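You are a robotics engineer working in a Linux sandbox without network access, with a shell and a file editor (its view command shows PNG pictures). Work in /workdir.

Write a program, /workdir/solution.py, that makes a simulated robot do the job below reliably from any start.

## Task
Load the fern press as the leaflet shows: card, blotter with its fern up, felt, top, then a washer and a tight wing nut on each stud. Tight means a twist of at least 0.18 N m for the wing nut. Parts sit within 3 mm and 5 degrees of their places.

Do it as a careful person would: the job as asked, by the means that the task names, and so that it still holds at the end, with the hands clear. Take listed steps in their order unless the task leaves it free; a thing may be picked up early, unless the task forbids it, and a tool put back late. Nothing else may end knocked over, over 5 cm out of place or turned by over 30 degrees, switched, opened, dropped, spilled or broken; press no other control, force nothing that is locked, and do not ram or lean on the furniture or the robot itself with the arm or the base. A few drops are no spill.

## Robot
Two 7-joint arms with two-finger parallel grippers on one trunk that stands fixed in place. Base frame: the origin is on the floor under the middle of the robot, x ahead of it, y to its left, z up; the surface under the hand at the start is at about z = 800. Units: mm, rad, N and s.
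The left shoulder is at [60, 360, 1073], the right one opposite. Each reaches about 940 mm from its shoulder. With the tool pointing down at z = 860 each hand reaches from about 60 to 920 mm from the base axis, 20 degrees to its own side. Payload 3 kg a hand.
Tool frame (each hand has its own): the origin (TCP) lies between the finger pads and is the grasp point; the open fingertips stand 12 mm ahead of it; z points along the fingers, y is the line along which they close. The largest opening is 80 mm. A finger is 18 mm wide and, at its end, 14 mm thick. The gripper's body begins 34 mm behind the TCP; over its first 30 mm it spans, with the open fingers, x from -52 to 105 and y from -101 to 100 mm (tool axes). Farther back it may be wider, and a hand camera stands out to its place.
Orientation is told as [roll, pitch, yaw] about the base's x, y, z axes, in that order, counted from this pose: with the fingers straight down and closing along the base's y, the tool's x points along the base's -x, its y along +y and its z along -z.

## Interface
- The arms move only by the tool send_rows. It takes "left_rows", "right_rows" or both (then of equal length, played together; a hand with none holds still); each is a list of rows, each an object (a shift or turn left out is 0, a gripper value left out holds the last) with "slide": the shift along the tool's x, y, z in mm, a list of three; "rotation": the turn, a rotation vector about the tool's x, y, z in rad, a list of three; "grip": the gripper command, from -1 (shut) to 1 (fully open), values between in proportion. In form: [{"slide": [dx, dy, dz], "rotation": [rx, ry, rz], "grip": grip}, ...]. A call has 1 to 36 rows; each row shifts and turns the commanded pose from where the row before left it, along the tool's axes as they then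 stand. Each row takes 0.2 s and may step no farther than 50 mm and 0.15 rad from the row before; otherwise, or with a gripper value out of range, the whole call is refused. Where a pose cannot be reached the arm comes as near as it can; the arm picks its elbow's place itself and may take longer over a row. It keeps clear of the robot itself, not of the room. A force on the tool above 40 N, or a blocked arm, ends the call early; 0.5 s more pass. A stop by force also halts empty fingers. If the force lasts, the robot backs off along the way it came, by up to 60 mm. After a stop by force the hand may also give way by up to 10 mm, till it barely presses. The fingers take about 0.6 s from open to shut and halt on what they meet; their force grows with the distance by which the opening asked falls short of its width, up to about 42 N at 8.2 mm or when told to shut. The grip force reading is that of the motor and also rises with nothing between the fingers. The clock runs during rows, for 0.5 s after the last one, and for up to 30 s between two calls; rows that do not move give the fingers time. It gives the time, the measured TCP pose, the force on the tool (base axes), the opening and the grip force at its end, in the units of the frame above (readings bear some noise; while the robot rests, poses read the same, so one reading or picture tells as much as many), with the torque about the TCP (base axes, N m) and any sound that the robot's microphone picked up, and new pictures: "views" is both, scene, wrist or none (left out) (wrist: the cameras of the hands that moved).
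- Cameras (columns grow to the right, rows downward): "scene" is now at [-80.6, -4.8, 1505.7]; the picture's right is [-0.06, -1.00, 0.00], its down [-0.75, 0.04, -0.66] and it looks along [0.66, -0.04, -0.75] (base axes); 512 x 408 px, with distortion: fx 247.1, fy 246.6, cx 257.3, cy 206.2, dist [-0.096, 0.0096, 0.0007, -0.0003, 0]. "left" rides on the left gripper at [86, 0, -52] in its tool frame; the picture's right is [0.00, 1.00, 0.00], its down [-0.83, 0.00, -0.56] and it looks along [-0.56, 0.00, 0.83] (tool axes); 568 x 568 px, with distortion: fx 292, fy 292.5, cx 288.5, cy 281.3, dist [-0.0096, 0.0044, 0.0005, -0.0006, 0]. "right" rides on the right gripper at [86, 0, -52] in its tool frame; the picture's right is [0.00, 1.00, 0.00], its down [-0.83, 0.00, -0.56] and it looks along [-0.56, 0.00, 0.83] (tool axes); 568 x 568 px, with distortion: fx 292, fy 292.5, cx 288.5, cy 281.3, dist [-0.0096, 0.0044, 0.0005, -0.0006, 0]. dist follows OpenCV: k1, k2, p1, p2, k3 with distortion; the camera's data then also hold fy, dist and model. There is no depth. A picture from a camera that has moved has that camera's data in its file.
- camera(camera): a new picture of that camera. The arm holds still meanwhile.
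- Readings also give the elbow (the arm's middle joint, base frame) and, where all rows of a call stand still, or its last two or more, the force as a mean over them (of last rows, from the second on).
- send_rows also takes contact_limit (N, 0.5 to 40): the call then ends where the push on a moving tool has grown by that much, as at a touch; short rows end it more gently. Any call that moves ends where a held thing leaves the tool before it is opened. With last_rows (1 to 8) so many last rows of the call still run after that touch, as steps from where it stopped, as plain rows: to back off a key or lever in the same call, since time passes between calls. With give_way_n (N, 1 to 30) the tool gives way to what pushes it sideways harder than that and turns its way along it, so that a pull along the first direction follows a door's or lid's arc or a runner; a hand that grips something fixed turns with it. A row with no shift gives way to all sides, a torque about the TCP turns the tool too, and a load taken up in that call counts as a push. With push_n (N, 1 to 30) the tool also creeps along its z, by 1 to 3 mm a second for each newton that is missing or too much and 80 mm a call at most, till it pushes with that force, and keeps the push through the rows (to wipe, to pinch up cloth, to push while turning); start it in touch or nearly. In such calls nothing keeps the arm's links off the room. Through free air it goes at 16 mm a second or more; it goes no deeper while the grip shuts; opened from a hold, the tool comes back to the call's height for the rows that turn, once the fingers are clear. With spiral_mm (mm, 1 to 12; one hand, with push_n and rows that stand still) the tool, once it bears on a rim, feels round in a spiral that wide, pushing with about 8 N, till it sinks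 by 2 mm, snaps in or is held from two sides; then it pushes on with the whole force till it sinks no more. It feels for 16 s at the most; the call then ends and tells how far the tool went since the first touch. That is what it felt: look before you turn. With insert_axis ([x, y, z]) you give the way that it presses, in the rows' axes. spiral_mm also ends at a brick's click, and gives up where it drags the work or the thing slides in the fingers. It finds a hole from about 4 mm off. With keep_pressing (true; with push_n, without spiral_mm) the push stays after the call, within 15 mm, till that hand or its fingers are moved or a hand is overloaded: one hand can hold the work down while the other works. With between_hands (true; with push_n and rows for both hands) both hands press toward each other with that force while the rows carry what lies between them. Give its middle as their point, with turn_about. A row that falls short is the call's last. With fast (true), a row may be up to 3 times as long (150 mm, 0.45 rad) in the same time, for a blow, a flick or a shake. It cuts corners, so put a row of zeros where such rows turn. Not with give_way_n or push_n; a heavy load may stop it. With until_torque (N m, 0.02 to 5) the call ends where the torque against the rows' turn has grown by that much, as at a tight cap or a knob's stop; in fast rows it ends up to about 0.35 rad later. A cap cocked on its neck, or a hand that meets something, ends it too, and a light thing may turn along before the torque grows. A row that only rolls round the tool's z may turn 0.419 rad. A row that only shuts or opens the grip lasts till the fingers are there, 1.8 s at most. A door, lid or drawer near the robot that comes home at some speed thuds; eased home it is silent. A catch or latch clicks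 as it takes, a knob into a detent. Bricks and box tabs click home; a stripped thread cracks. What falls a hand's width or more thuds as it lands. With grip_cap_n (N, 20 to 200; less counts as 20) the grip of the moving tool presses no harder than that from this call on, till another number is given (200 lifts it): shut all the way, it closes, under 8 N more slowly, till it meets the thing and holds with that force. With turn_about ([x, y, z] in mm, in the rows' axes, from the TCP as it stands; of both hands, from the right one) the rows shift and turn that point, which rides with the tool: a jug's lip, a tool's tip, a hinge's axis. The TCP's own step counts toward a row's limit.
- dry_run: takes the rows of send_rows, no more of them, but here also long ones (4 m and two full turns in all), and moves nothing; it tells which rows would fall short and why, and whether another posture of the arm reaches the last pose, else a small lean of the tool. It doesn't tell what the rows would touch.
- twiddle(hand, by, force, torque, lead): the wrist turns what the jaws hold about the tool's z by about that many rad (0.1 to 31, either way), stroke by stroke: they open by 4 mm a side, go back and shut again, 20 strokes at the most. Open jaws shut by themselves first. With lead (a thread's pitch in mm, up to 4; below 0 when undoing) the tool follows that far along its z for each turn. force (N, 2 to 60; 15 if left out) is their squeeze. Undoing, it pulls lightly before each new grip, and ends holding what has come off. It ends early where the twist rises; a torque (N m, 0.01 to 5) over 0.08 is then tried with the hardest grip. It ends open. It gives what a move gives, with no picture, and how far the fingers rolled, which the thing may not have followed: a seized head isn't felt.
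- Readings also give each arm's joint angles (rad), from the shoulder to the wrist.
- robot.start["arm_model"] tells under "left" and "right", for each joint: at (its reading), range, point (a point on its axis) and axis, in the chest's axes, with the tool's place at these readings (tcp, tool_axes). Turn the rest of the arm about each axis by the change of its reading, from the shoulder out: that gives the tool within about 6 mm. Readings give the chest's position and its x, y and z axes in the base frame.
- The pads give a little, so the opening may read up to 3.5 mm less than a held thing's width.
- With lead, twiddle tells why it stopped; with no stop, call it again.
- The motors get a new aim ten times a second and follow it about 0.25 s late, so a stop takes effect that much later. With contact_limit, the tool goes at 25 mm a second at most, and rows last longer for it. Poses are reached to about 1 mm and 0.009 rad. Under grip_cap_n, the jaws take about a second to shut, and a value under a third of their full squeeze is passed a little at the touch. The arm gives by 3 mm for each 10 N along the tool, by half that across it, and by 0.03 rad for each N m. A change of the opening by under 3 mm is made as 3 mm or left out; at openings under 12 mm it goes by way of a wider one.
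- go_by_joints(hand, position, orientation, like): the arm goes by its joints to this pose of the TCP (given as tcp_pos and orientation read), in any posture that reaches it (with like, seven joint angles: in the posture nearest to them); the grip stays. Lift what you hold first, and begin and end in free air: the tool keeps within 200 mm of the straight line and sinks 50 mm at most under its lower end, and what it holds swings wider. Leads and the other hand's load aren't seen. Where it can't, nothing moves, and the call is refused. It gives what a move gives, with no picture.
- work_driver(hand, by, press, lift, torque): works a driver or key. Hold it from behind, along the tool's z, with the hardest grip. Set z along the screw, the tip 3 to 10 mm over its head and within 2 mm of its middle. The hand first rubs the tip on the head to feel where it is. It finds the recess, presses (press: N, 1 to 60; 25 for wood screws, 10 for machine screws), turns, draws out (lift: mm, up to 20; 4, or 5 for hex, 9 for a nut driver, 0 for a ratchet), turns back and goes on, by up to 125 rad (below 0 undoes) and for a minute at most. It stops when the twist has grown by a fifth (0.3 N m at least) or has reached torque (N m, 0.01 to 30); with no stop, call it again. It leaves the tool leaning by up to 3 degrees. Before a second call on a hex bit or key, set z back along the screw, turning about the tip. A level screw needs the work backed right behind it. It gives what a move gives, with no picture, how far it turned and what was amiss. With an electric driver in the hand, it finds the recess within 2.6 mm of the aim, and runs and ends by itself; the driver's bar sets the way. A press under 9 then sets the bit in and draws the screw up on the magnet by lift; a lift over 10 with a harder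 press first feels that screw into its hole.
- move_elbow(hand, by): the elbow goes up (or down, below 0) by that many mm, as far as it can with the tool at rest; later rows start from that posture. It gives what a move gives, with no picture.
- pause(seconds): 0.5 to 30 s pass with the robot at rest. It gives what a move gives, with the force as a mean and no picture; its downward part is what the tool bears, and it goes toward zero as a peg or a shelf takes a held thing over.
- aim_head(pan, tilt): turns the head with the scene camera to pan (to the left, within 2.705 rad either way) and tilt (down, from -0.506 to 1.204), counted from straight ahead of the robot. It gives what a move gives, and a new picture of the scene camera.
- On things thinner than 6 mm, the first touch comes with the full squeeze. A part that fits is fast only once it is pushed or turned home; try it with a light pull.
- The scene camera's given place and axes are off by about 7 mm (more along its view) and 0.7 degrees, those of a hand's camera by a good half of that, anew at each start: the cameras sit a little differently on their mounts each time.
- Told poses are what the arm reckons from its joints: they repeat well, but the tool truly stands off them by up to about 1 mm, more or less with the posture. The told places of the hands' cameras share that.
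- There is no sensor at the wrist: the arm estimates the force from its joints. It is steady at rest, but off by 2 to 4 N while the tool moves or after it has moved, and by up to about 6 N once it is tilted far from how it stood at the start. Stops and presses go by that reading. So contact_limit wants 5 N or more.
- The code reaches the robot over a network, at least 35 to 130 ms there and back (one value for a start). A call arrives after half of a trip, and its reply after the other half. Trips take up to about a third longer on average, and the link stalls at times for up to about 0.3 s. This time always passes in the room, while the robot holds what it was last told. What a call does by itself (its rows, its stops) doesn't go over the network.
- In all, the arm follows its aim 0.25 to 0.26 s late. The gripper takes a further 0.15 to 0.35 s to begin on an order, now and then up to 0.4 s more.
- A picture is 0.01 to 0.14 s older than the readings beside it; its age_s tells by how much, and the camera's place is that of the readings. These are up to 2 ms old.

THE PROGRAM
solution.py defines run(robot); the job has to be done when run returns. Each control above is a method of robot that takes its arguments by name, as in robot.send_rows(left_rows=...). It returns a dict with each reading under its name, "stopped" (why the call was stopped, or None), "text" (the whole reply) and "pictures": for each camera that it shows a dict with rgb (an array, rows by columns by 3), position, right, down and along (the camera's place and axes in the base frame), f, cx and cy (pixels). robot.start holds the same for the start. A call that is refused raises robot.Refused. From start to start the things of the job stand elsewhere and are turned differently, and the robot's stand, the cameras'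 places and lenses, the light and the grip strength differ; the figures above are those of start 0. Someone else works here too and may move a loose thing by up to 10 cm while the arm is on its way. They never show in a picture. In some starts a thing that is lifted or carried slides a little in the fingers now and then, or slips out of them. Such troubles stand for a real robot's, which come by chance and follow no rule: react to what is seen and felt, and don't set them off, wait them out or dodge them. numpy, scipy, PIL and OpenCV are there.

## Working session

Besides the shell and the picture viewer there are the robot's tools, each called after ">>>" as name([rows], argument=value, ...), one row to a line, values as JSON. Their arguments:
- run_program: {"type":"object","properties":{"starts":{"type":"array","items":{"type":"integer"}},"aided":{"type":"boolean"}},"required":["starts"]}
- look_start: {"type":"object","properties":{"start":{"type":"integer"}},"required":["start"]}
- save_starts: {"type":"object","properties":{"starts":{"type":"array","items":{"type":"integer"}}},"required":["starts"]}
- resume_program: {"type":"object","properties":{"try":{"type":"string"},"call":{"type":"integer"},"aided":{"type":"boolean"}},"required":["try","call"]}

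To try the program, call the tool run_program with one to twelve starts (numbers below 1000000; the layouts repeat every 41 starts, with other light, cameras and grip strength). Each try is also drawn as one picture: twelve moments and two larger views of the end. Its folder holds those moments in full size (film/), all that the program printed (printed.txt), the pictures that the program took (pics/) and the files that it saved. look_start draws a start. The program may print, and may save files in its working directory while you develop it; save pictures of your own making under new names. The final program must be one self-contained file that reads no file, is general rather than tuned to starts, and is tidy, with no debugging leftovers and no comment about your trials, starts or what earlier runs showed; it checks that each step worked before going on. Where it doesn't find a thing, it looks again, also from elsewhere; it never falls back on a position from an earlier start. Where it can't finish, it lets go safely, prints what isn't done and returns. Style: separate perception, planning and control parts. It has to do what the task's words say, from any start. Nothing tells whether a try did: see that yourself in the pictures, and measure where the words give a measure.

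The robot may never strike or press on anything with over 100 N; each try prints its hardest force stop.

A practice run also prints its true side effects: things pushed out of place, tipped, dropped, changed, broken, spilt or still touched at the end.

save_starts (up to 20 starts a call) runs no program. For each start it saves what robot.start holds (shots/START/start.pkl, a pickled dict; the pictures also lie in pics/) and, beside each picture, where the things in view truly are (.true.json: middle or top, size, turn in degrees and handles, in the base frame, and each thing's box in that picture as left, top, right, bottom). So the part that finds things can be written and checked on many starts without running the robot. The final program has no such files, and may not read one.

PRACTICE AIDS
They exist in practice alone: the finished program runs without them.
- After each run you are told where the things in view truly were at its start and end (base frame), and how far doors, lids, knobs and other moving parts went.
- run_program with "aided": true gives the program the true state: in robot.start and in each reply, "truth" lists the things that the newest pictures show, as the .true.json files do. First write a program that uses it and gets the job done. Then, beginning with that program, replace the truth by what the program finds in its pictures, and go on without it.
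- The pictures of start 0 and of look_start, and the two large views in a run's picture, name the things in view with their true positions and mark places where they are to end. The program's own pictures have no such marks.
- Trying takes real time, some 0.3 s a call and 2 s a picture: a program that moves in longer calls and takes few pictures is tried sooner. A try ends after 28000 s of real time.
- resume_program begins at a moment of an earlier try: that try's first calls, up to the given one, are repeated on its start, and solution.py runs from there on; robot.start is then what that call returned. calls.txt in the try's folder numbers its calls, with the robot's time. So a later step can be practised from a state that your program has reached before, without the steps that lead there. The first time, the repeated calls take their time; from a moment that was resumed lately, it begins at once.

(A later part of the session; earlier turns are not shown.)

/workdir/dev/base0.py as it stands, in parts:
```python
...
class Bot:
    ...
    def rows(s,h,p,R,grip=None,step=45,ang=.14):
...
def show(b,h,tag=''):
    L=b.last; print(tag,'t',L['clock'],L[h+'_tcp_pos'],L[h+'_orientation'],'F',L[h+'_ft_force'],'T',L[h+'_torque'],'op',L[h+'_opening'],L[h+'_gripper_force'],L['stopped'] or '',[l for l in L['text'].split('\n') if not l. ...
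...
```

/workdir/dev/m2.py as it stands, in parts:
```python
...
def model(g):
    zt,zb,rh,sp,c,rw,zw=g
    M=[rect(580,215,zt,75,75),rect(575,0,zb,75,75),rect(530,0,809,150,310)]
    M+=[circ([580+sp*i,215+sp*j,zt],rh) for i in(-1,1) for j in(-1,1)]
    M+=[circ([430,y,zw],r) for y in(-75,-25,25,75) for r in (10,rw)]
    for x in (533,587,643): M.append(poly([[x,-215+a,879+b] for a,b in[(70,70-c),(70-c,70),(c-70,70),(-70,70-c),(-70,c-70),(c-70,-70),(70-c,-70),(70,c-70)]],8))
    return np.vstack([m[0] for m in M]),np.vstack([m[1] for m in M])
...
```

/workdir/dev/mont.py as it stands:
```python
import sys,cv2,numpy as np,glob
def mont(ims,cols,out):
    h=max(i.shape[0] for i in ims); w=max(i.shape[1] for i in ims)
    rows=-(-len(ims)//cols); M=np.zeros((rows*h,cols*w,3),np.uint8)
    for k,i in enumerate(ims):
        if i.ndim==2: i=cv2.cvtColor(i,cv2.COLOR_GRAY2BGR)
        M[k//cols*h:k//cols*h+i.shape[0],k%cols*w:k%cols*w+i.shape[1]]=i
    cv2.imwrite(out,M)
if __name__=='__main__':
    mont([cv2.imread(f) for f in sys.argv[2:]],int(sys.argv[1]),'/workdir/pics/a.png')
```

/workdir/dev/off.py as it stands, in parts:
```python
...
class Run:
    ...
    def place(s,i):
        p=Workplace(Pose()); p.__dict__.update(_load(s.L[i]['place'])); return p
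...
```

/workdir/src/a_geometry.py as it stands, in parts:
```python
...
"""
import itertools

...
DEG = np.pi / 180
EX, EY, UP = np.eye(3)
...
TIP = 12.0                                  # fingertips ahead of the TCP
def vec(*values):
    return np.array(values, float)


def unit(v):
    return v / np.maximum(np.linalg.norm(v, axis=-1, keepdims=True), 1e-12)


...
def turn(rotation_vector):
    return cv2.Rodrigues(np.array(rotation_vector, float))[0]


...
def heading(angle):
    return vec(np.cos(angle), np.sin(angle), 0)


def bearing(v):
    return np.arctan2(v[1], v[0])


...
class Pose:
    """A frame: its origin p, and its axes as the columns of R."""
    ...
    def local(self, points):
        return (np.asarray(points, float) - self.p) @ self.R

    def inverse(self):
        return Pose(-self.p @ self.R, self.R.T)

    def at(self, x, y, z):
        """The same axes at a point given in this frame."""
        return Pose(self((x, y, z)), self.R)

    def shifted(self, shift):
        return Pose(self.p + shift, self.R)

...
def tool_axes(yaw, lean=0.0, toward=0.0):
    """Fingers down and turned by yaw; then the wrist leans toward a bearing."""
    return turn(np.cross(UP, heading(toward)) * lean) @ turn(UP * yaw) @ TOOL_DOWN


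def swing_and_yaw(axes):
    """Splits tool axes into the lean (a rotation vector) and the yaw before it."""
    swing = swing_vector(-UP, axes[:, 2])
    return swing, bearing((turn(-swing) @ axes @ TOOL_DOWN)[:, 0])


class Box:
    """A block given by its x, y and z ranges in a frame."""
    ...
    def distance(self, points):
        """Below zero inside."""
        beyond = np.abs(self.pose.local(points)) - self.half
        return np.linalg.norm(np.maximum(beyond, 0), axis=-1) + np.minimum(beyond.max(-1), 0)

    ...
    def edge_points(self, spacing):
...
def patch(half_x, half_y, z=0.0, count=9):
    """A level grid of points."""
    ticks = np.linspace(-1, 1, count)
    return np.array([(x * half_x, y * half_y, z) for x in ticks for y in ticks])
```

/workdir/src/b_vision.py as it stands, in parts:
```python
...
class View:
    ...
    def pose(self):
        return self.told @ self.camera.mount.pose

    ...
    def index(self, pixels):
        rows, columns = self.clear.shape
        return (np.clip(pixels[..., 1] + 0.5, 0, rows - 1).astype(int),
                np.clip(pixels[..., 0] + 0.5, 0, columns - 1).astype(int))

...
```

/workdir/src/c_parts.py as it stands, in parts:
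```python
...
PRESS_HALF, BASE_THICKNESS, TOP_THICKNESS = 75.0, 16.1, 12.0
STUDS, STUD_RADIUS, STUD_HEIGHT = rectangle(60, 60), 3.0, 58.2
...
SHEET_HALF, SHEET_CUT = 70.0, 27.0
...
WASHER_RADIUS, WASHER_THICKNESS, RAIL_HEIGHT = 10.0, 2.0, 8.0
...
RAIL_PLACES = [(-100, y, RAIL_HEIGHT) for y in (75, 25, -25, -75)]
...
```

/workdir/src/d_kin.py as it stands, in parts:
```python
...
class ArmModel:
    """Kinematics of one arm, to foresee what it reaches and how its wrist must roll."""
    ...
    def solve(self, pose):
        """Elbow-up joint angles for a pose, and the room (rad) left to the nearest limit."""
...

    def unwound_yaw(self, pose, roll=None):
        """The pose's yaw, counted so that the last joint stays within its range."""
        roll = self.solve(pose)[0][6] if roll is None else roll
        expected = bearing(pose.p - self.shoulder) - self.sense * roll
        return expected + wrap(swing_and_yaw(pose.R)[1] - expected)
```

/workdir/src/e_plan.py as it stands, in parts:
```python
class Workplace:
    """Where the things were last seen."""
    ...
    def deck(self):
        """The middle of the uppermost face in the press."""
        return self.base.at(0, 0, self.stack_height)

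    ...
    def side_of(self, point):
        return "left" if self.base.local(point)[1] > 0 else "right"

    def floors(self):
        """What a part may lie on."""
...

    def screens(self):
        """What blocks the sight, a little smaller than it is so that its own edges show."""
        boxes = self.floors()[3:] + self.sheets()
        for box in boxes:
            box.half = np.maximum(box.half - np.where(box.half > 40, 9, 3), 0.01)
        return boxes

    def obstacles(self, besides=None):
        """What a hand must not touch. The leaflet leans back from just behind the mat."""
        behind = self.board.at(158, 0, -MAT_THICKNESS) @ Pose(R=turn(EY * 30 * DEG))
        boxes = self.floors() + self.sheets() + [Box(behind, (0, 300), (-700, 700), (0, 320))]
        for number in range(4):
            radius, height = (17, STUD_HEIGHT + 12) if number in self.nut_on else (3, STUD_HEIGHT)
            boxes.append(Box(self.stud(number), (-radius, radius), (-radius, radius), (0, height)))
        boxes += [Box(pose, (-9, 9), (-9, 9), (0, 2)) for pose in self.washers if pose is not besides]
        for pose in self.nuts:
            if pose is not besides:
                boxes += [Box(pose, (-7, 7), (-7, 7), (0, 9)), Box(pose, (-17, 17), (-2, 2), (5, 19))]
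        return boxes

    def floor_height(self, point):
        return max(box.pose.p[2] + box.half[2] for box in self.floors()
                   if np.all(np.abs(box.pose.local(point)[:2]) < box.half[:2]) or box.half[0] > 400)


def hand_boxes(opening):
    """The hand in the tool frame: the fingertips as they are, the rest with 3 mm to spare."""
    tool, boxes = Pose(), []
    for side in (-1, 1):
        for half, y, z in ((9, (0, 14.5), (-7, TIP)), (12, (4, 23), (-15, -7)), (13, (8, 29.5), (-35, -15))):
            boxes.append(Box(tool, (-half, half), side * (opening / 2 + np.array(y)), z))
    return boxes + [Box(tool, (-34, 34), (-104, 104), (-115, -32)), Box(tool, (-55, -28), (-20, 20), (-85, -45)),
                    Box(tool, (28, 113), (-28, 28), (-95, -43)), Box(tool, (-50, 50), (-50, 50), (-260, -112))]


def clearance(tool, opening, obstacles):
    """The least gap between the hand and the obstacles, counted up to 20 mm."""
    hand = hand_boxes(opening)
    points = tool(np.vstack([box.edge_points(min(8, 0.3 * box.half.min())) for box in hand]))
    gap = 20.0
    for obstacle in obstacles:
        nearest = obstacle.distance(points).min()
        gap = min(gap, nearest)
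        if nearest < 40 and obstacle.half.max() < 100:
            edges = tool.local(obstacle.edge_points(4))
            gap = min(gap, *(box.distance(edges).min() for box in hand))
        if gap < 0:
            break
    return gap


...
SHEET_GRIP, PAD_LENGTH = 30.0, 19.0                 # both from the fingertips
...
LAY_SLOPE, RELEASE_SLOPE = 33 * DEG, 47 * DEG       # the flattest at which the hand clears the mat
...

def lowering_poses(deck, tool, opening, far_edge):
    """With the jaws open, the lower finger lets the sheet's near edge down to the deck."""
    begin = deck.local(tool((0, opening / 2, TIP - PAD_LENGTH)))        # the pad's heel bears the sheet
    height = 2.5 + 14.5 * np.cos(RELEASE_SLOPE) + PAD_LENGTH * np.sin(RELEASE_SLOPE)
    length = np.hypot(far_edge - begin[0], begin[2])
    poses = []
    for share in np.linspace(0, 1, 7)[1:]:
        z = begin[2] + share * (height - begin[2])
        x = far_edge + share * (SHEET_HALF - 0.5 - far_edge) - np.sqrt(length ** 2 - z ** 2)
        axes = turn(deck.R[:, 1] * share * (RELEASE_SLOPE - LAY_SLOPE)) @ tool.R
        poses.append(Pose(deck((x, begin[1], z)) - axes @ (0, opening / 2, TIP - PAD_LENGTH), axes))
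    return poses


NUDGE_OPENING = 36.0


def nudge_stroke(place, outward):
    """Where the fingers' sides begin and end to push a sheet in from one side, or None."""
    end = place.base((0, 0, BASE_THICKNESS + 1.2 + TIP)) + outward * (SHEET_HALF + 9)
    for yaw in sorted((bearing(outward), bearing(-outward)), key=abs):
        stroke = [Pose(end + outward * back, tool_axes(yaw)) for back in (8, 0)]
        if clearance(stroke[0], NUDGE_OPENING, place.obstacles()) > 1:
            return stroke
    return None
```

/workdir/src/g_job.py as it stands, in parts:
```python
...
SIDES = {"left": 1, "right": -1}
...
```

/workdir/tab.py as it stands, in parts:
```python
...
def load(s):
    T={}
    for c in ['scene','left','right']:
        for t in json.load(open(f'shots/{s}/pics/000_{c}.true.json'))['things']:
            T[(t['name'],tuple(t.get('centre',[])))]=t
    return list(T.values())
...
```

```bash
cd /workdir; python3 - <<'E'
p='src/e_plan.py'; s=open(p).read()
a=s.index("    def screens(self)"); b=s.index("    def obstacles(self")
s=s[:a]+'''    def screens(self):
        """What blocks the sight, a little smaller than it is so that its own edges show."""
        outline = ((73.5, 73.5),) if "top" in self.stack else ((66, 44), (44, 66))
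        return [Box(self.base, (-x, x), (-y, y), (0, self.stack_height - 2)) for x, y in outline]

'''+s[b:]
s=s.replace('''    def floor_height(self, point):
        return max(box.pose.p[2] + box.half[2] for box in self.floors()
                   if np.all(np.abs(box.pose.local(point)[:2]) < box.half[:2]) or box.half[0] > 400)
''','''    def floor_height(self, point):
        return max([box.pose.p[2] + box.half[2] for box in self.floors()
                    if np.all(np.abs(box.pose.local(point)[:2]) < box.half[:2])], default=0.0)

    def hover(self, points):
        """How far a resting part seems to float, which is the error of its measured height."""
        return UP * np.clip(min(box.distance(points).min() for box in self.floors()), -1.5, 1.5)

    def free_spot(self, side):
        """The place on one half of the mat that is farthest from everything."""
        spots = self.board([(x, side * y, 5) for x in (-105, -90) for y in range(150, 270, 10)])
        room = np.min([box.distance(spots) for box in self.obstacles()[2:]], 0)
        return spots[np.argmax(room)] - UP * 5
''')
a=s.index("def lowering_poses")
s=s[:a]+'''def lowering_poses(deck, tool, opening, far_edge):
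    """With the jaws open, the lower finger lets the sheet's near edge down to the deck."""
    heel = vec(0, opening / 2, TIP - PAD_LENGTH)            # of the pad; it bears the sheet
    begin = deck.local(tool(heel))
    height = 2.5 + 14.5 * np.cos(RELEASE_SLOPE) + PAD_LENGTH * np.sin(RELEASE_SLOPE)
    length = np.hypot(far_edge - begin[0], begin[2])
    poses = []
    for share in np.linspace(0, 1, 9)[1:]:
        z = begin[2] + share * (height - begin[2])
        x = far_edge + min(1, 1.5 * share) * (SHEET_HALF - far_edge) - np.sqrt(length ** 2 - z ** 2)
        axes = turn(deck.R[:, 1] * share * (RELEASE_SLOPE - LAY_SLOPE)) @ tool.R
        poses.append(Pose(deck((x, begin[1], z)) - axes @ heel, axes))
    return poses


NUDGE_OPENING = 36.0


def nudge_stroke(place, sheet):
    """Where the fingers' sides begin and end to push a sheet toward the middle, or None."""
    off = place.base.local(sheet.p)[:2]
    axis = np.argmax(np.abs(off))
    outward = place.base.R[:, axis] * np.sign(off[axis])
    height = BASE_THICKNESS + 1.2 if sheet.tilt < 5 * DEG else STUD_HEIGHT - 6
    end = place.base((0, 0, height + TIP)) + outward * (SHEET_HALF + 9)
    for yaw in sorted((bearing(outward), bearing(-outward)), key=abs):
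        stroke = [Pose(end + outward * back, tool_axes(yaw)) for back in (abs(off[axis]) + 5, 0)]
        if clearance(stroke[0], NUDGE_OPENING, place.obstacles()) > 1:
            return stroke
    return None


class Grasp:
    """A tool pose, the opening to come with and the width that the fingers should then meet."""

    def __init__(self, pose, width, opening, on_floor=False):
        self.pose, self.width, self.opening, self.on_floor = pose, width, opening, on_floor


def washer_grasp(place, washer, model):
    """Across the rim: past its underside where there is room, else with the tips on the floor."""
    obstacles, error = place.obstacles(washer), place.hover(washer(patch(7, 7)))
    width, middle = 2 * WASHER_RADIUS, washer.p - error
    for depth in (5.0, 2.5, 0.0):
        choices = []
        for yaw in place.board.yaw + np.arange(0, 360, 10) * DEG:
            tool = Pose(middle + UP * (TIP - depth), tool_axes(yaw))
            swept = [place.floor_height(tool((0, y, 0))) - middle[2] for y in (-29, -20, -11, 11, 20, 29)]
            if abs(tool.R[:, 1] @ washer.R[:, 2]) > 0.1 or (not depth and np.abs(swept).max() > 0.5):
                continue
            gap = clearance(tool.shifted(UP * (0 if depth else 3)), width + 6, obstacles)
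            if gap > 1:
                square = 0.1 * abs(np.cos(yaw - place.board.yaw))
                choices.append((min(gap, 2.5) + min(model.room(tool), 0.2) * 10 + square * (not depth), yaw))
        if choices:
            tool = Pose(washer.p + UP * (TIP - depth), tool_axes(max(choices)[1]))
            return Grasp(tool, width, width + 6, on_floor=not depth)
    return None


# Pairs of opposite points on a nut: the wing tips, across the boss, along the bore, a wing's faces.
NUT_PINCHES = np.array([((17, 0, 12.5), (-17, 0, 12.5)), ((0, 7, 6), (0, -7, 6)), ((0, 0, 0), (0, 0, 14)),
                        ((13, 1.5, 12), (13, -1.5, 12)), ((-13, 1.5, 12), (-13, -1.5, 12))])


def pinch_poses(first, second):
    """Tool poses that close on two points, the deep and upright ones first."""
    line = second - first
    slope = np.arcsin(unit(line)[2])
    slopes = np.unique(np.sign(slope) * np.maximum(abs(slope) - vec(23, 12) * DEG, 0))
    for reach, lean, rise, side in itertools.product((5.5, 3.5, 2, 1.2), (0, 15, -15, 30, -30, 42, -42),
                                                     sorted(slopes[np.abs(slopes) < 0.7], key=abs), (1, -1)):
        across = side * (heading(bearing(line)) * np.cos(rise) + UP * np.sin(rise))
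        along = turn(across * lean * DEG) @ unit(across * across[2] - UP)
        tips = (first + second) / 2 + along * (abs(line @ along) / 2 + reach)
        yield Pose(tips - along * TIP, np.c_[np.cross(across, along), across, along]), reach, abs(lean)


def standing_lean(held):
    """The lean away from the camera that would bring a held nut upright."""
    return np.arctan2(held.R[0, 2], -held.R[2, 2])


def nut_grasp(place, nut, model):
    """The best way to take a nut that is not ready on its boss, or None."""
    obstacles, error = place.obstacles(nut), place.hover(nut(NUT.rows[:, :3]))
    choices = []
    for rank, pair in enumerate(NUT_PINCHES):
        width = np.linalg.norm(pair[1] - pair[0])
        for tool, reach, lean in pinch_poses(*nut(pair)):
            wings_to_camera = tool.R[:, 0] @ nut.R[:, 2] > -0.2
            cost = 4 * min(rank, 3) + 3 * (not wings_to_camera) + 3 / reach + lean / 15
            choices.append((cost, Grasp(tool, width, width + (6 if rank == 0 else 12))))
    for _, grasp in sorted(choices, key=lambda choice: choice[0]):
        tool = grasp.pose.shifted(-error)
        if all(clearance(pose, opening, obstacles) > 0.3 for pose, opening in
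               ((tool, grasp.opening), (tool, grasp.width - 1), (tool.at(0, 0, -20), grasp.opening))):
            if min(model.room(tool), model.room(tool.shifted(UP * 120))) > 0.1:
                return grasp
    return None


BOSS_GRIP = TIP + 1.5           # height of the TCP over the underside of an upright nut


def boss_grasp(place, nut, model):
    """From above and across the wings, or None."""
    tools = [Pose(nut.p + UP * BOSS_GRIP, tool_axes(nut.yaw + half)) for half in (0, np.pi)]
    tools.sort(key=lambda tool: abs(model.roll_offset(tool)))
    error = place.hover(nut.p[None])
    for tool in tools:
        if clearance(tool.shifted(-error), 22, place.obstacles(nut)) > 0.5:
            return Grasp(tool, 2 * BOSS_RADIUS, 22)
    return None


def set_down_pose(held, axes, spot):
    """The tool's pose at which a held nut, or the fingertips, just touch down at a spot."""
    points = np.vstack([held(NUT.rows[:, :3]), [(-9, 0, TIP), (9, 0, TIP)]]) @ axes.T
    middle = axes @ held(NUT_MIDDLE)
    return Pose(spot - (middle[0], middle[1], points[:, 2].min()), axes)


def stand_up_pose(place, held, opening, model, side):
    """On the press top near an edge, since there the hand can lie almost level; or None."""
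    lean = min(standing_lean(held), 82 * DEG)
    if lean < -10 * DEG or held.R[:, 2] @ vec(np.sin(lean), 0, -np.cos(lean)) < np.cos(26 * DEG):
        return None
    for edge, inset, less in itertools.product((side, -side), (50, 58), (0, 6 * DEG)):
        outward = place.base.yaw + edge * np.pi / 2
        tool = set_down_pose(held, tool_axes(outward, lean - less, outward), place.deck((0, edge * inset, 0)))
        if clearance(tool.shifted(UP), opening, place.obstacles()) > 0 and model.room(tool) > 0.1:
            return tool
    return None


def lay_down_pose(place, held, opening, side):
    """On a free spot of the mat, turned so that the nut comes to lie flat; or None."""
    lean = np.clip(standing_lean(held) % (2 * np.pi) - np.pi / 2, 0, 40 * DEG)
    if abs(held.R[1, 2]) > 0.7 or held.R[0, 2] < -0.2:
        lean = 0.0
    for yaw in place.board.yaw + side * vec(90, 45, 135, 0, -45) * DEG:
        tool = set_down_pose(held, tool_axes(yaw, lean, yaw), place.free_spot(side))
        if clearance(tool.shifted(UP * 2), opening, place.obstacles()) > 0:
            return tool
    return None


def holding_pose(place, side):
    """Shut fingertips on one edge of the top, the hand leaning well away from the other studs."""
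    outward = place.base.yaw + side * np.pi / 2
    axes = tool_axes(outward, 65 * DEG, outward)
    return Pose(place.deck((0, side * 62, 8.2)) - axes[:, 2] * TIP, axes)
'''
s=s.replace('''def clearance(tool, opening, obstacles):
    """The least gap between the hand and the obstacles, counted up to 20 mm."""
    hand = hand_boxes(opening)
    points = tool(np.vstack([box.edge_points(min(8, 0.3 * box.half.min())) for box in hand]))
    gap = 20.0
''','''@functools.lru_cache
def hand_points(opening):
    return np.vstack([box.edge_points(np.clip(0.3 * box.half.min(), 2.5, 8)) for box in hand_boxes(opening)])


def clearance(tool, opening, obstacles):
    """The least gap between the hand and the obstacles, counted up to 20 mm."""
    hand, points, gap = hand_boxes(opening), tool(hand_points(opening)), 20.0
''').replace("def hand_boxes(opening)","@functools.lru_cache\ndef hand_boxes(opening)")
open(p,'w').write(s)
p='src/a_geometry.py'; s=open(p).read(); s=s.replace("import itertools","import functools\nimport itertools"); open(p,'w').write(s)
p='src/d_kin.py'; s=open(p).read()
s=s.replace('''    def unwound_yaw(''','''    def roll_offset(self, pose):
        """How far the pose's yaw is from the one that has the last joint in mid range."""
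        return self.sense * ((self.low[6] + self.high[6]) / 2 - self.solve(pose)[0][6])

    def unwound_yaw(''')
open(p,'w').write(s)
E
cat > dev/p1.py <<'E'
from off import *
import tab
for s in range(41):
    T=tab.load(s); c=[t for t in T if t['name']=='fern blotter'][0]['centre']; B=Pose((c[0]-5,c[1]+215,809.3))
    st=pickle.load(open(f'/workdir/shots/{s}/start.pkl','rb')); M={h:ArmModel(st,h) for h in SIDES}
    p=Workplace(B); p.stack=['card','blotter','felt','top']; p.washers=[B.at(*a) for a in RAIL_PLACES]
    def nut(t,roll=0):
        x=heading(t['yaw']*DEG); z=UP if t['tilt']==0 else heading((t['yaw']-90)*DEG)
        return Pose(t['centre'],turn(z*roll*DEG)@np.c_[x,np.cross(z,x),z]).at(0,0,-9.5)
    N=[t for t in T if t['name']=='wing nut' and t['tilt'] in (0,90) and t['centre'][2]>815]; p.nuts=[nut(t) for t in N]; o=[]; t0=time.time()
    for w in p.washers:
        g=washer_grasp(p,w,M[p.side_of(w.p)]); o.append('NONE' if not g else f"{'f' if g.on_floor else 'd'}{swing_and_yaw(g.pose.R)[1]/DEG:.0f}")
    p.washers=[]
    for k,t in enumerate(N):
        h=p.side_of(t['centre']); r=''
        for roll in ((0,17,-17) if t['tilt'] else (0,)):
            p.nuts[k]=n=nut(t,roll)
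            if not t['tilt']: r+='B' if boss_grasp(p,n,M[h]) else 'NOBOSS'; continue
            g=nut_grasp(p,n,M[h])
            if not g: r+='X'; continue
            held=g.pose.inverse()@n; u=stand_up_pose(p,held,g.opening,M[h],SIDES[h])
            r+=('S' if p.side_of(u.p)==h else 'O') if u else 'l' if lay_down_pose(p,held,g.opening,SIDES[h]) else '?'
            if g.width<30: r+=f'{g.width:.0f}'
        if r not in('SSS','B'): o.append(f"{r}@{B.local(t['centre'])[:2].astype(int)}")
    print(s,*o,*[f'hold{M[h].room(holding_pose(p,SIDES[h])):.2f}' for h in SIDES if M[h].room(holding_pose(p,SIDES[h]))<.2],f'{time.time()-t0:.0f}s')
E
cd dev; python3 p1.py
```

```text
Traceback (most recent call last):
  File "/workdir/dev/p1.py", line 4, in <module>
    T=tab.load(s); c=[t for t in T if t['name']=='fern blotter'][0]['centre']; B=Pose((c[0]-5,c[1]+215,809.3))
  File "/workdir/tab.py", line 5, in load
    for t in json.load(open(f'shots/{s}/pics/000_{c}.true.json'))['things']:
                       ~~~~^^^^^^^^^^^^^^^^^^^^^^^^^^^^^^^^^^^^^
FileNotFoundError: [Errno 2] No such file or directory: 'shots/0/pics/000_scene.true.json'
```

```bash
cd /workdir; ls; ls src dev; wc -l src/*; python3 dev/p1.py 2>&1 | tail -60
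```

```text
build.sh
dev
pics
runs
shots
solution.py
src
start0
tab.py
dev:
after1.py
aid.py
base0.py
cal0.npy
cal0left.npy
cal0right.npy
cam.py
e1.py
e2.py
e3.py
e4.py
e5.py
e6.py
m1.py
m2.py
m3.py
mont.py
n1.py
off.py
p1.py
show.py
t1.py
t2.py
t3.py
wrap.py

src:
a_geometry.py
b_vision.py
c_parts.py
c_xnuts.py
d_kin.py
e_plan.py
f_control.py
g_job.py
  157 src/a_geometry.py
  255 src/b_vision.py
  179 src/c_parts.py
   84 src/c_xnuts.py
   66 src/d_kin.py
  297 src/e_plan.py
  121 src/f_control.py
  299 src/g_job.py
 1458 total
0 d-60 f180 f180 d70 1s
1 d-60 f180 f180 d70 Sl14l14@[ -41 -156] 1s
2 d-60 f180 f180 d70 1s
3 d-60 f180 f180 d-120 Sl14l14@[-136 -163] lll@[ -61 -216] 2s
4 d-60 f180 f180 d70 l14l14l14@[-87 116] 1s
5 d-60 f180 f180 d70 1s
6 d-60 f180 f180 d70 Sl14l14@[-124 -218] 1s
7 d-60 f180 f180 d70 1s
8 d-60 f180 f180 d70 Sl14l14@[-58 134] Sl14l14@[-127 -142] 2s
9 d-60 f180 f180 d70 l14l14l14@[-11 105] 1s
10 d-70 f180 f180 d70 SXX@[-95 109] 1s
11 d-60 f180 f180 d70 Sll@[-46 107] l14l14l14@[ -41 -251] 1s
12 d-60 f180 f180 d70 1s
13 d-60 f180 f180 d70 SXX@[-17 103] 1s
14 d-60 f180 f180 d70 lXX@[-90 113] Sll@[-149 -186] 1s
15 d-60 f180 f180 d70 1s
16 d-60 f180 f180 d70 XXX@[ 53 104] 1s
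17 d-60 f180 f180 d70 Sll@[-119  132] 1s
18 d-60 f180 f180 d60 Sl14l14@[-103  121] ll14l14@[-129 -205] 2s
19 d-60 f180 f180 d70 l14l14l14@[  83 -130] 1s
20 d-60 f180 f180 d70 1s
21 d-60 f180 f180 d70 1s
22 d-60 f180 f180 d70 1s
23 d-60 f180 f180 d70 1s
24 d-60 f180 f180 d70 Sll@[-113  122] SXX@[-60  79] 1s
25 d-60 f180 f180 d70 Sl14l14@[ -63 -146] 1s
26 d-60 f180 f180 d70 XXX@[-87 119] 1s
27 d-70 f180 f180 d70 ll14l14@[-74 106] 1s
28 d-60 f180 f180 d70 Sl14l14@[-139 -156] 2s
29 d-60 f180 f180 d70 lll@[ -88 -162] 1s
30 d-60 f180 f180 d70 ll14l14@[-59 125] 1s
31 d-60 f180 f180 d70 1s
32 d-60 f180 f180 d60 l14l14l14@[-126 -198] 2s
33 d-60 f180 f180 d70 1s
34 d-60 f180 f180 d70 Sl14l14@[ -58 -147] 1s
35 d-60 f180 f180 d70 ll14l14@[-145 -259] 1s
36 d-60 f180 f180 d70 1s
37 d-60 f180 f0 d60 l14l14l14@[-112  123] lXX@[-129 -148] 2s
38 d-60 f180 f180 d60 ll14l14@[-126 -163] 2s
39 d-60 f180 f180 d70 XXX@[ 42 101] SXX@[-6 97] SlS@[-137 -165] 2s
40 d-60 f180 f180 d60 Sll@[-134  -41] 1s
```

```bash
cd /workdir; cat src/a_geometry.py src/b_vision.py
```

```text
"""Load the fern press: card, blotter, felt, top, four washers, four wing nuts.

The file has five parts: geometry, perception, planning, control and the job.
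Lengths are in mm, angles in rad, all in the robot's base frame unless said.
"""
import functools
import itertools

import cv2
import numpy as np
from scipy import ndimage
from scipy.optimize import least_squares
from scipy.spatial.transform import Rotation

# =============================================================================
# Geometry
# =============================================================================

DEG = np.pi / 180
EX, EY, UP = np.eye(3)
TOOL_DOWN = np.diag([-1.0, 1.0, -1.0])      # tool axes with the fingers straight down
TIP = 12.0                                  # fingertips ahead of the TCP


def vec(*values):
    return np.array(values, float)


def unit(v):
    return v / np.maximum(np.linalg.norm(v, axis=-1, keepdims=True), 1e-12)


def wrap(angle, period=2 * np.pi):
    return (angle + period / 2) % period - period / 2


def turn(rotation_vector):
    return cv2.Rodrigues(np.array(rotation_vector, float))[0]


def turn_vector(matrix):
    return Rotation.from_matrix(matrix).as_rotvec()


def heading(angle):
    return vec(np.cos(angle), np.sin(angle), 0)


def bearing(v):
    return np.arctan2(v[1], v[0])


def flat_distance(a, b):
    return np.hypot(a[0] - b[0], a[1] - b[1])


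def swing_vector(a, b):
    """The shortest rotation that takes unit vector a to unit vector b."""
    axis = np.cross(a, b)
    return unit(axis) * np.arctan2(np.linalg.norm(axis), a @ b)


class Pose:
    """A frame: its origin p, and its axes as the columns of R."""

    def __init__(self, p=(0, 0, 0), R=np.eye(3)):
        self.p, self.R = np.array(p, float), np.array(R, float)

    @staticmethod
    def level(p, yaw):
        return Pose(p, turn(UP * yaw))

    def __call__(self, points):
        return np.asarray(points, float) @ self.R.T + self.p

    def __matmul__(self, other):
        return Pose(self(other.p), self.R @ other.R)

    def local(self, points):
        return (np.asarray(points, float) - self.p) @ self.R

    def inverse(self):
        return Pose(-self.p @ self.R, self.R.T)

    def at(self, x, y, z):
        """The same axes at a point given in this frame."""
        return Pose(self((x, y, z)), self.R)

    def shifted(self, shift):
        return Pose(self.p + shift, self.R)

    def at_height(self, z):
        return Pose((self.p[0], self.p[1], z), self.R)

    def turned(self, rotation_vector, about=None):
        """Turned by a base-frame rotation about a point (its origin if none)."""
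        about = self.p if about is None else about
        matrix = turn(rotation_vector)
        return Pose(about + matrix @ (self.p - about), matrix @ self.R)

    @property
    def yaw(self):
        return bearing(self.R[:, 0])

    @property
    def tilt(self):
        return np.arccos(np.clip(self.R[2, 2], -1, 1))


def tool_axes(yaw, lean=0.0, toward=0.0):
    """Fingers down and turned by yaw; then the wrist leans toward a bearing."""
    return turn(np.cross(UP, heading(toward)) * lean) @ turn(UP * yaw) @ TOOL_DOWN


def swing_and_yaw(axes):
    """Splits tool axes into the lean (a rotation vector) and the yaw before it."""
    swing = swing_vector(-UP, axes[:, 2])
    return swing, bearing((turn(-swing) @ axes @ TOOL_DOWN)[:, 0])


class Box:
    """A block given by its x, y and z ranges in a frame."""

    def __init__(self, frame, *ranges):
        low, high = np.sort(ranges, 1).T
        self.pose, self.half = frame.at(*(low + high) / 2), (high - low) / 2

    def distance(self, points):
        """Below zero inside."""
        beyond = np.abs(self.pose.local(points)) - self.half
        return np.linalg.norm(np.maximum(beyond, 0), axis=-1) + np.minimum(beyond.max(-1), 0)

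    def blocks(self, eye, points):
        """Whether it stands between the eye and each point."""
        origin = self.pose.local(eye)
        sight = self.pose.local(points) - origin + 1e-9
        first, second = (-self.half - origin) / sight, (self.half - origin) / sight
        enter, leave = np.minimum(first, second).max(-1), np.maximum(first, second).min(-1)
        return np.maximum(enter, 0) < np.minimum(leave, 1)

    def edge_points(self, spacing):
        points = []
        for axis in range(3):
            ticks = [(-h, h) for h in self.half]
            ticks[axis] = np.linspace(-1, 1, int(2 * self.half[axis] / spacing) + 2) * self.half[axis]
            points.append(np.stack(np.meshgrid(*ticks), -1).reshape(-1, 3))
        return self.pose(np.vstack(points))


def rectangle(half_x, half_y, x=0.0, y=0.0):
    return np.array([(-1, -1), (1, -1), (1, 1), (-1, 1)]) * (half_x, half_y) + (x, y)


def patch(half_x, half_y, z=0.0, count=9):
    """A level grid of points."""
    ticks = np.linspace(-1, 1, count)
    return np.array([(x * half_x, y * half_y, z) for x in ticks for y in ticks])


# =============================================================================
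# Perception: fitting edge models to pictures
# =============================================================================

class Shape:
    """Points on the edges of a solid, each with its tangent and its two faces' normals."""

    def __init__(self, *parts):
        self.rows = np.vstack([getattr(part, "rows", part) for part in parts])
        self.distance = None            # from points to the solid, for shapes that hide their own edges

    @staticmethod
    def edge(a, b, normal, other, spacing, smooth=False):
        """A smooth edge shows only where it is the outline."""
        a, b = np.asarray(a, float), np.asarray(b, float)
        count = max(1, round(np.linalg.norm(b - a) / spacing))
        return np.array([np.r_[a + (b - a) * (i + 0.5) / count, unit(b - a), normal, other, smooth]
                         for i in range(count)])

    @staticmethod
    def prism(corners, low, high, spacing, foot=True, smooth=False):
        """An upright prism on a counter-clockwise polygon; without foot, its top rim alone."""
        flat = np.c_[corners, np.zeros(len(corners))]
        sides = unit(np.cross(np.roll(flat, -1, 0) - flat, UP))
        edges = []
        for a, b, side, before in zip(flat, np.roll(flat, -1, 0), sides, np.roll(sides, 1, 0)):
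            edges.append(Shape.edge(a + UP * high, b + UP * high, UP, side, spacing))
            if foot:
                edges.append(Shape.edge(a + UP * low, b + UP * low, -UP, side, spacing))
                edges.append(Shape.edge(a + UP * low, a + UP * high, side, before, spacing, smooth))
        return Shape(*edges)

    @staticmethod
    def ring(radius, height, count=16, at=(0, 0), face=UP):
        spokes = [heading(angle) for angle in np.arange(count) * 2 * np.pi / count]
        return Shape([np.r_[vec(*at, height) + radius * spoke, np.cross(UP, spoke), face, spoke, 0]
                      for spoke in spokes])

    @staticmethod
    def barrel(radius, low, high, spacing, at=(0, 0), count=48):
        half = np.pi / count
        return Shape(*[Shape.edge(vec(*at, low) + radius * heading(angle),
                                  vec(*at, high) + radius * heading(angle),
                                  heading(angle - half), heading(angle + half), spacing, True)
                       for angle in np.arange(count) * 2 * half])

    def seen_from(self, eye, pose):
        """The points that face the eye and their tangents, in the base frame."""
        sight = pose.local(eye) - self.rows[:, :3]
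        first = np.sum(sight * self.rows[:, 6:9], 1) > 0
        second = np.sum(sight * self.rows[:, 9:12], 1) > 0
        rows = self.rows[np.where(self.rows[:, 12] > 0, first ^ second, first | second)]
        if self.distance:
            rays = unit(pose.local(eye) - rows[:, :3]) * np.arange(1.0, 24, 1.5)[:, None, None]
            rows = rows[self.distance(rows[:, :3] + rays).min(0) > -0.3]
        return pose(rows[:, :3]), rows[:, 3:6] @ pose.R.T


class Body:
    """A pose to be fitted. Slack tells how far it may be off along and about its own axes."""

    def __init__(self, shape, pose, slack=(0,) * 6, in_front=False):
        self.shape, self.pose, self.slack = shape, pose, np.array(slack, float)
        self.expected, self.in_front = pose, in_front
        self.match = 0.0                # share of its visible edges found in the pictures

    def offset(self):
        return np.r_[self.expected.local(self.pose.p), turn_vector(self.expected.R.T @ self.pose.R)]


class Camera:
    """What is learnt about one camera: how it sits on its mount, and its colour cast."""

    def __init__(self):
        self.mount = Body(None, Pose(), (5, 5, 5, 0.012, 0.012, 0.012))
        self.gains = np.ones(3)


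class View:
    """One picture with its geometry. Screens are the boxes known to block the sight."""

    BINS = 12

    def __init__(self, picture, camera, tool=None, opening=0.0, screens=()):
        u, _, v = np.linalg.svd(np.c_[picture["right"], picture["down"], picture["along"]])
        self.told = Pose(picture["position"], u @ v)
        self.camera, self.tool, self.opening, self.screens = camera, tool, opening, list(screens)
        self.focus = vec(picture["f"], picture.get("fy", picture["f"]))
        self.centre = vec(picture["cx"], picture["cy"])
        self.distortion = np.array(picture.get("dist", np.zeros(5)), float)
        rgb = cv2.GaussianBlur(np.asarray(picture["rgb"], np.float32), (0, 0), 0.7)
        self.rgb = rgb * np.float32(120 / max(rgb.mean(), 1))
        self.clear = np.zeros(rgb.shape[:2], np.uint8)
        self.mask_own_hand()

    def mask_own_hand(self):
        self.clear[4:-4, 4:-4] = 1
        if self.tool is None:
            return
        for side in (-1, 1):
            for section in FINGER_SECTIONS:
                points = [(x, side * (self.opening / 2 + y), z) for x in (-10, 10) for y, z in section]
                outline = cv2.convexHull(self.project(self.tool(points)).round().astype(np.int32))
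                cv2.fillConvexPoly(self.clear, outline, 0)
        self.clear[int(self.project(self.tool((20, 0, -33)))[1]):] = 0

    @property
    def pose(self):
        return self.told @ self.camera.mount.pose

    def project(self, points):
        x, y, z = np.moveaxis(self.pose.local(points), -1, 0)
        z = np.maximum(z, 0.5 * np.hypot(x, y) + 1e-6)
        x, y = x / z, y / z
        k1, k2, p1, p2, k3 = self.distortion
        square = x * x + y * y
        scale = 1 + square * (k1 + square * (k2 + square * k3)) + 2 * (p1 * y + p2 * x)
        return np.stack([x * scale + p2 * square, y * scale + p1 * square], -1) * self.focus + self.centre

    def rays(self, pixels):
        plain = (np.reshape(pixels, (-1, 1, 2)) - self.centre) / self.focus
        plain = cv2.undistortPoints(plain, np.eye(3), self.distortion).reshape(-1, 2)
        return unit(np.c_[plain, np.ones(len(plain))] @ self.pose.R.T)

    def on_level(self, pixels, z):
        rays = self.rays(pixels)
        return self.pose.p + rays * ((z - self.pose.p[2]) / np.minimum(rays[:, 2:], -1e-3))

    def scale_at(self, point):
        """Pixels for each mm at that point."""
        return self.focus[0] / np.linalg.norm(point - self.pose.p)

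    def index(self, pixels):
        rows, columns = self.clear.shape
        return (np.clip(pixels[..., 1] + 0.5, 0, rows - 1).astype(int),
                np.clip(pixels[..., 0] + 0.5, 0, columns - 1).astype(int))

    def shows(self, points):
        shown = self.clear[self.index(self.project(points))] > 0
        for box in self.screens:
            shown &= ~box.blocks(self.pose.p, points)
        return shown

    def sample(self, pixels, image=None):
        pixels = np.asarray(pixels, np.float32)
        return cv2.remap(self.rgb if image is None else image, pixels[..., 0], pixels[..., 1],
                         cv2.INTER_CUBIC, borderMode=cv2.BORDER_REPLICATE)

    def tints(self, points=None):
        """Redness and yellowness (logs of R/G and G/B) of the picture, or of the points in view."""
        rgb = self.rgb if points is None else self.rgb[self.index(self.project(points[self.shows(points)]))]
        return -np.diff(np.log(rgb * self.camera.gains + 6), axis=-1)

    def edge_map(self, spread, masked=True):
        """For each direction and pixel, how clearly an edge runs there, within spread pixels."""
        dx, dy = (cv2.Scharr(self.rgb, -1, *order) / 32 for order in ((1, 0), (0, 1)))
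        xx, xy, yy = (dx * dx).sum(2), (dx * dy).sum(2), (dy * dy).sum(2)
        strength, direction = np.sqrt(np.hypot(yy - xx, 2 * xy)), np.arctan2(-2 * xy, yy - xx)
        disc = cv2.getStructuringElement(cv2.MORPH_ELLIPSE, (2 * spread + 1,) * 2)
        maps = []
        for angle in np.arange(self.BINS, dtype=np.float32) * 2 * np.pi / self.BINS:
            along = strength / (strength + 6) * np.maximum(np.cos(direction - angle), 0) ** 3
            maps.append(cv2.GaussianBlur(cv2.dilate(along, disc), (0, 0), 0.4 + 0.4 * spread))
        return np.where(self.clear | (not masked), maps, np.float32(0.25))

    def edges_near(self, points, tangents, reach):
        """Across each model edge: the normal, the distance to a picture edge, and its clearness."""
        pixels = self.project(points)
        along = unit(self.project(points + 0.05 * tangents) - pixels)
        normals = along[:, ::-1] * (-1, 1)
        steps = np.arange(-np.ceil(4 * reach) - 3, np.ceil(4 * reach) + 4) / 2
        line = pixels[:, None] + normals[:, None] * steps[:, None]
        colours = sum(self.sample(line + along[:, None] * aside) for aside in (-1, 0, 1)) / 3
        slope = np.linalg.norm(colours[:, 2:] - colours[:, :-2], axis=2)
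        before, middle, after, steps = slope[:, :-2], slope[:, 1:-1], slope[:, 2:], steps[2:-2]
        clearness = middle / (middle + 10) * ((middle > before) & (middle >= after) & (middle > 3))
        best = np.arange(len(points)), np.argmax(clearness * np.exp(-0.5 * (steps / reach) ** 2), 1)
        bend = np.minimum(before[best] - 2 * middle[best] + after[best], -1e-6)
        fine = np.clip((before[best] - after[best]) / bend, -1, 1) / 4
        return normals, steps[best[1]] + fine, clearness[best]


def adjust(pairs, reaches=(3, 2, 1.5, 1, 1), mounts=()):
    """Moves the bodies of (view, body) pairs, and camera mounts, till model and pictures agree."""
    free = list(dict.fromkeys([body for _, body in pairs] + list(mounts)))
    place = {body: slice(6 * i, 6 * i + 6) for i, body in enumerate(free)}
    slack = np.concatenate([body.slack for body in free])
    for reach in reaches:
        matrix = np.eye(len(slack))
        pull = -np.concatenate([body.offset() for body in free]) / np.maximum(slack, 1e-6)
        hits = {body: [] for body in free}
        for view, body in pairs:
            eye = view.pose
            points, tangents = body.shape.seen_from(eye.p, body.pose)
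            shown = view.shows(points) | body.in_front
            if shown.sum() < 4:
                continue
            points = points[shown]
            normals, misses, clearness = view.edges_near(points, tangents[shown], reach)
            moved = view.project(points[:, None] + 0.01 * np.eye(3)) - view.project(points)[:, None]
            rates = np.sum(moved * normals[:, None], 2) / 0.01
            jacobian = np.zeros((len(points), len(slack)))
            turns = np.cross(points - body.pose.p, rates)
            jacobian[:, place[body]] = np.c_[rates @ body.expected.R, turns @ body.expected.R]
            if view.camera.mount in place:
                turns = np.cross(points - eye.p, rates)
                jacobian[:, place[view.camera.mount]] = -np.c_[rates @ eye.R, turns @ eye.R]
            jacobian *= slack
            weights = clearness / ((0.45 * reach) ** 2 + misses ** 2 * (1 + (misses / reach) ** 2))
            matrix += jacobian.T @ (jacobian * weights[:, None])
            pull += jacobian.T @ (weights * misses)
            hits[body].extend((np.abs(misses) < 1.0) & (clearness > 0.3))
        step = slack * np.linalg.solve(matrix, pull)
        for body in free:
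            shift, twist = step[place[body]].reshape(2, 3) @ body.expected.R.T
            body.pose = body.pose.turned(twist).shifted(shift)
            body.match = np.sum(hits[body]) / max(len(hits[body]), 12)


def scan(view, shape, pose, radius, turns=(0.0,), count=3):
    """The poses that suit the picture best among shifts and turns of this one in its xy plane."""
    spread = 1 if radius * view.scale_at(pose.p) < 60 or len(turns) == 1 else 2
    step = 1.6 * spread / view.scale_at(pose.p)
    ticks = np.arange(-np.ceil(radius / step), np.ceil(radius / step) + 1) * step
    shifts = np.array([(x, y, 0) for x in ticks for y in ticks if np.hypot(x, y) < radius + step])
    shifts, axis = shifts @ pose.R.T, pose.R[:, 2]
    edge_map, scores = view.edge_map(spread), []
    for angle in turns:
        points, tangents = shape.seen_from(view.pose.p, pose.turned(axis * angle))
        shown = view.shows(points)
        if radius < 30 and shown.sum() > 12:
            points, tangents = points[shown], tangents[shown]
        every = max(1, len(points) // 50)
        points = points[::every] + shifts[:, None]
        pixels = view.project(points)
        along = view.project(points + tangents[::every]) - pixels
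        bins = np.round(np.arctan2(along[..., 1], along[..., 0]) / np.pi * view.BINS).astype(int)
        scores.append(edge_map[(bins % view.BINS, *view.index(pixels))].mean(1))
    angles, scores = np.take(turns, np.argmax(scores, 0)), np.max(scores, 0)
    poses = []
    while len(poses) < count and scores.max() > 0:
        best = np.argmax(scores)
        poses.append(pose.turned(axis * angles[best]).shifted(shifts[best]))
        scores[np.linalg.norm(shifts - shifts[best], axis=1) < 3 * step] = 0
    return poses


def fit(views, shape, poses, slack):
    """Fits the shape from each of the poses; the bodies come best first."""
    bodies = [Body(shape, pose, slack) for pose in poses]
    for body in bodies:
        adjust([(view, body) for view in views])
    return sorted(bodies, key=lambda body: -body.match)
```

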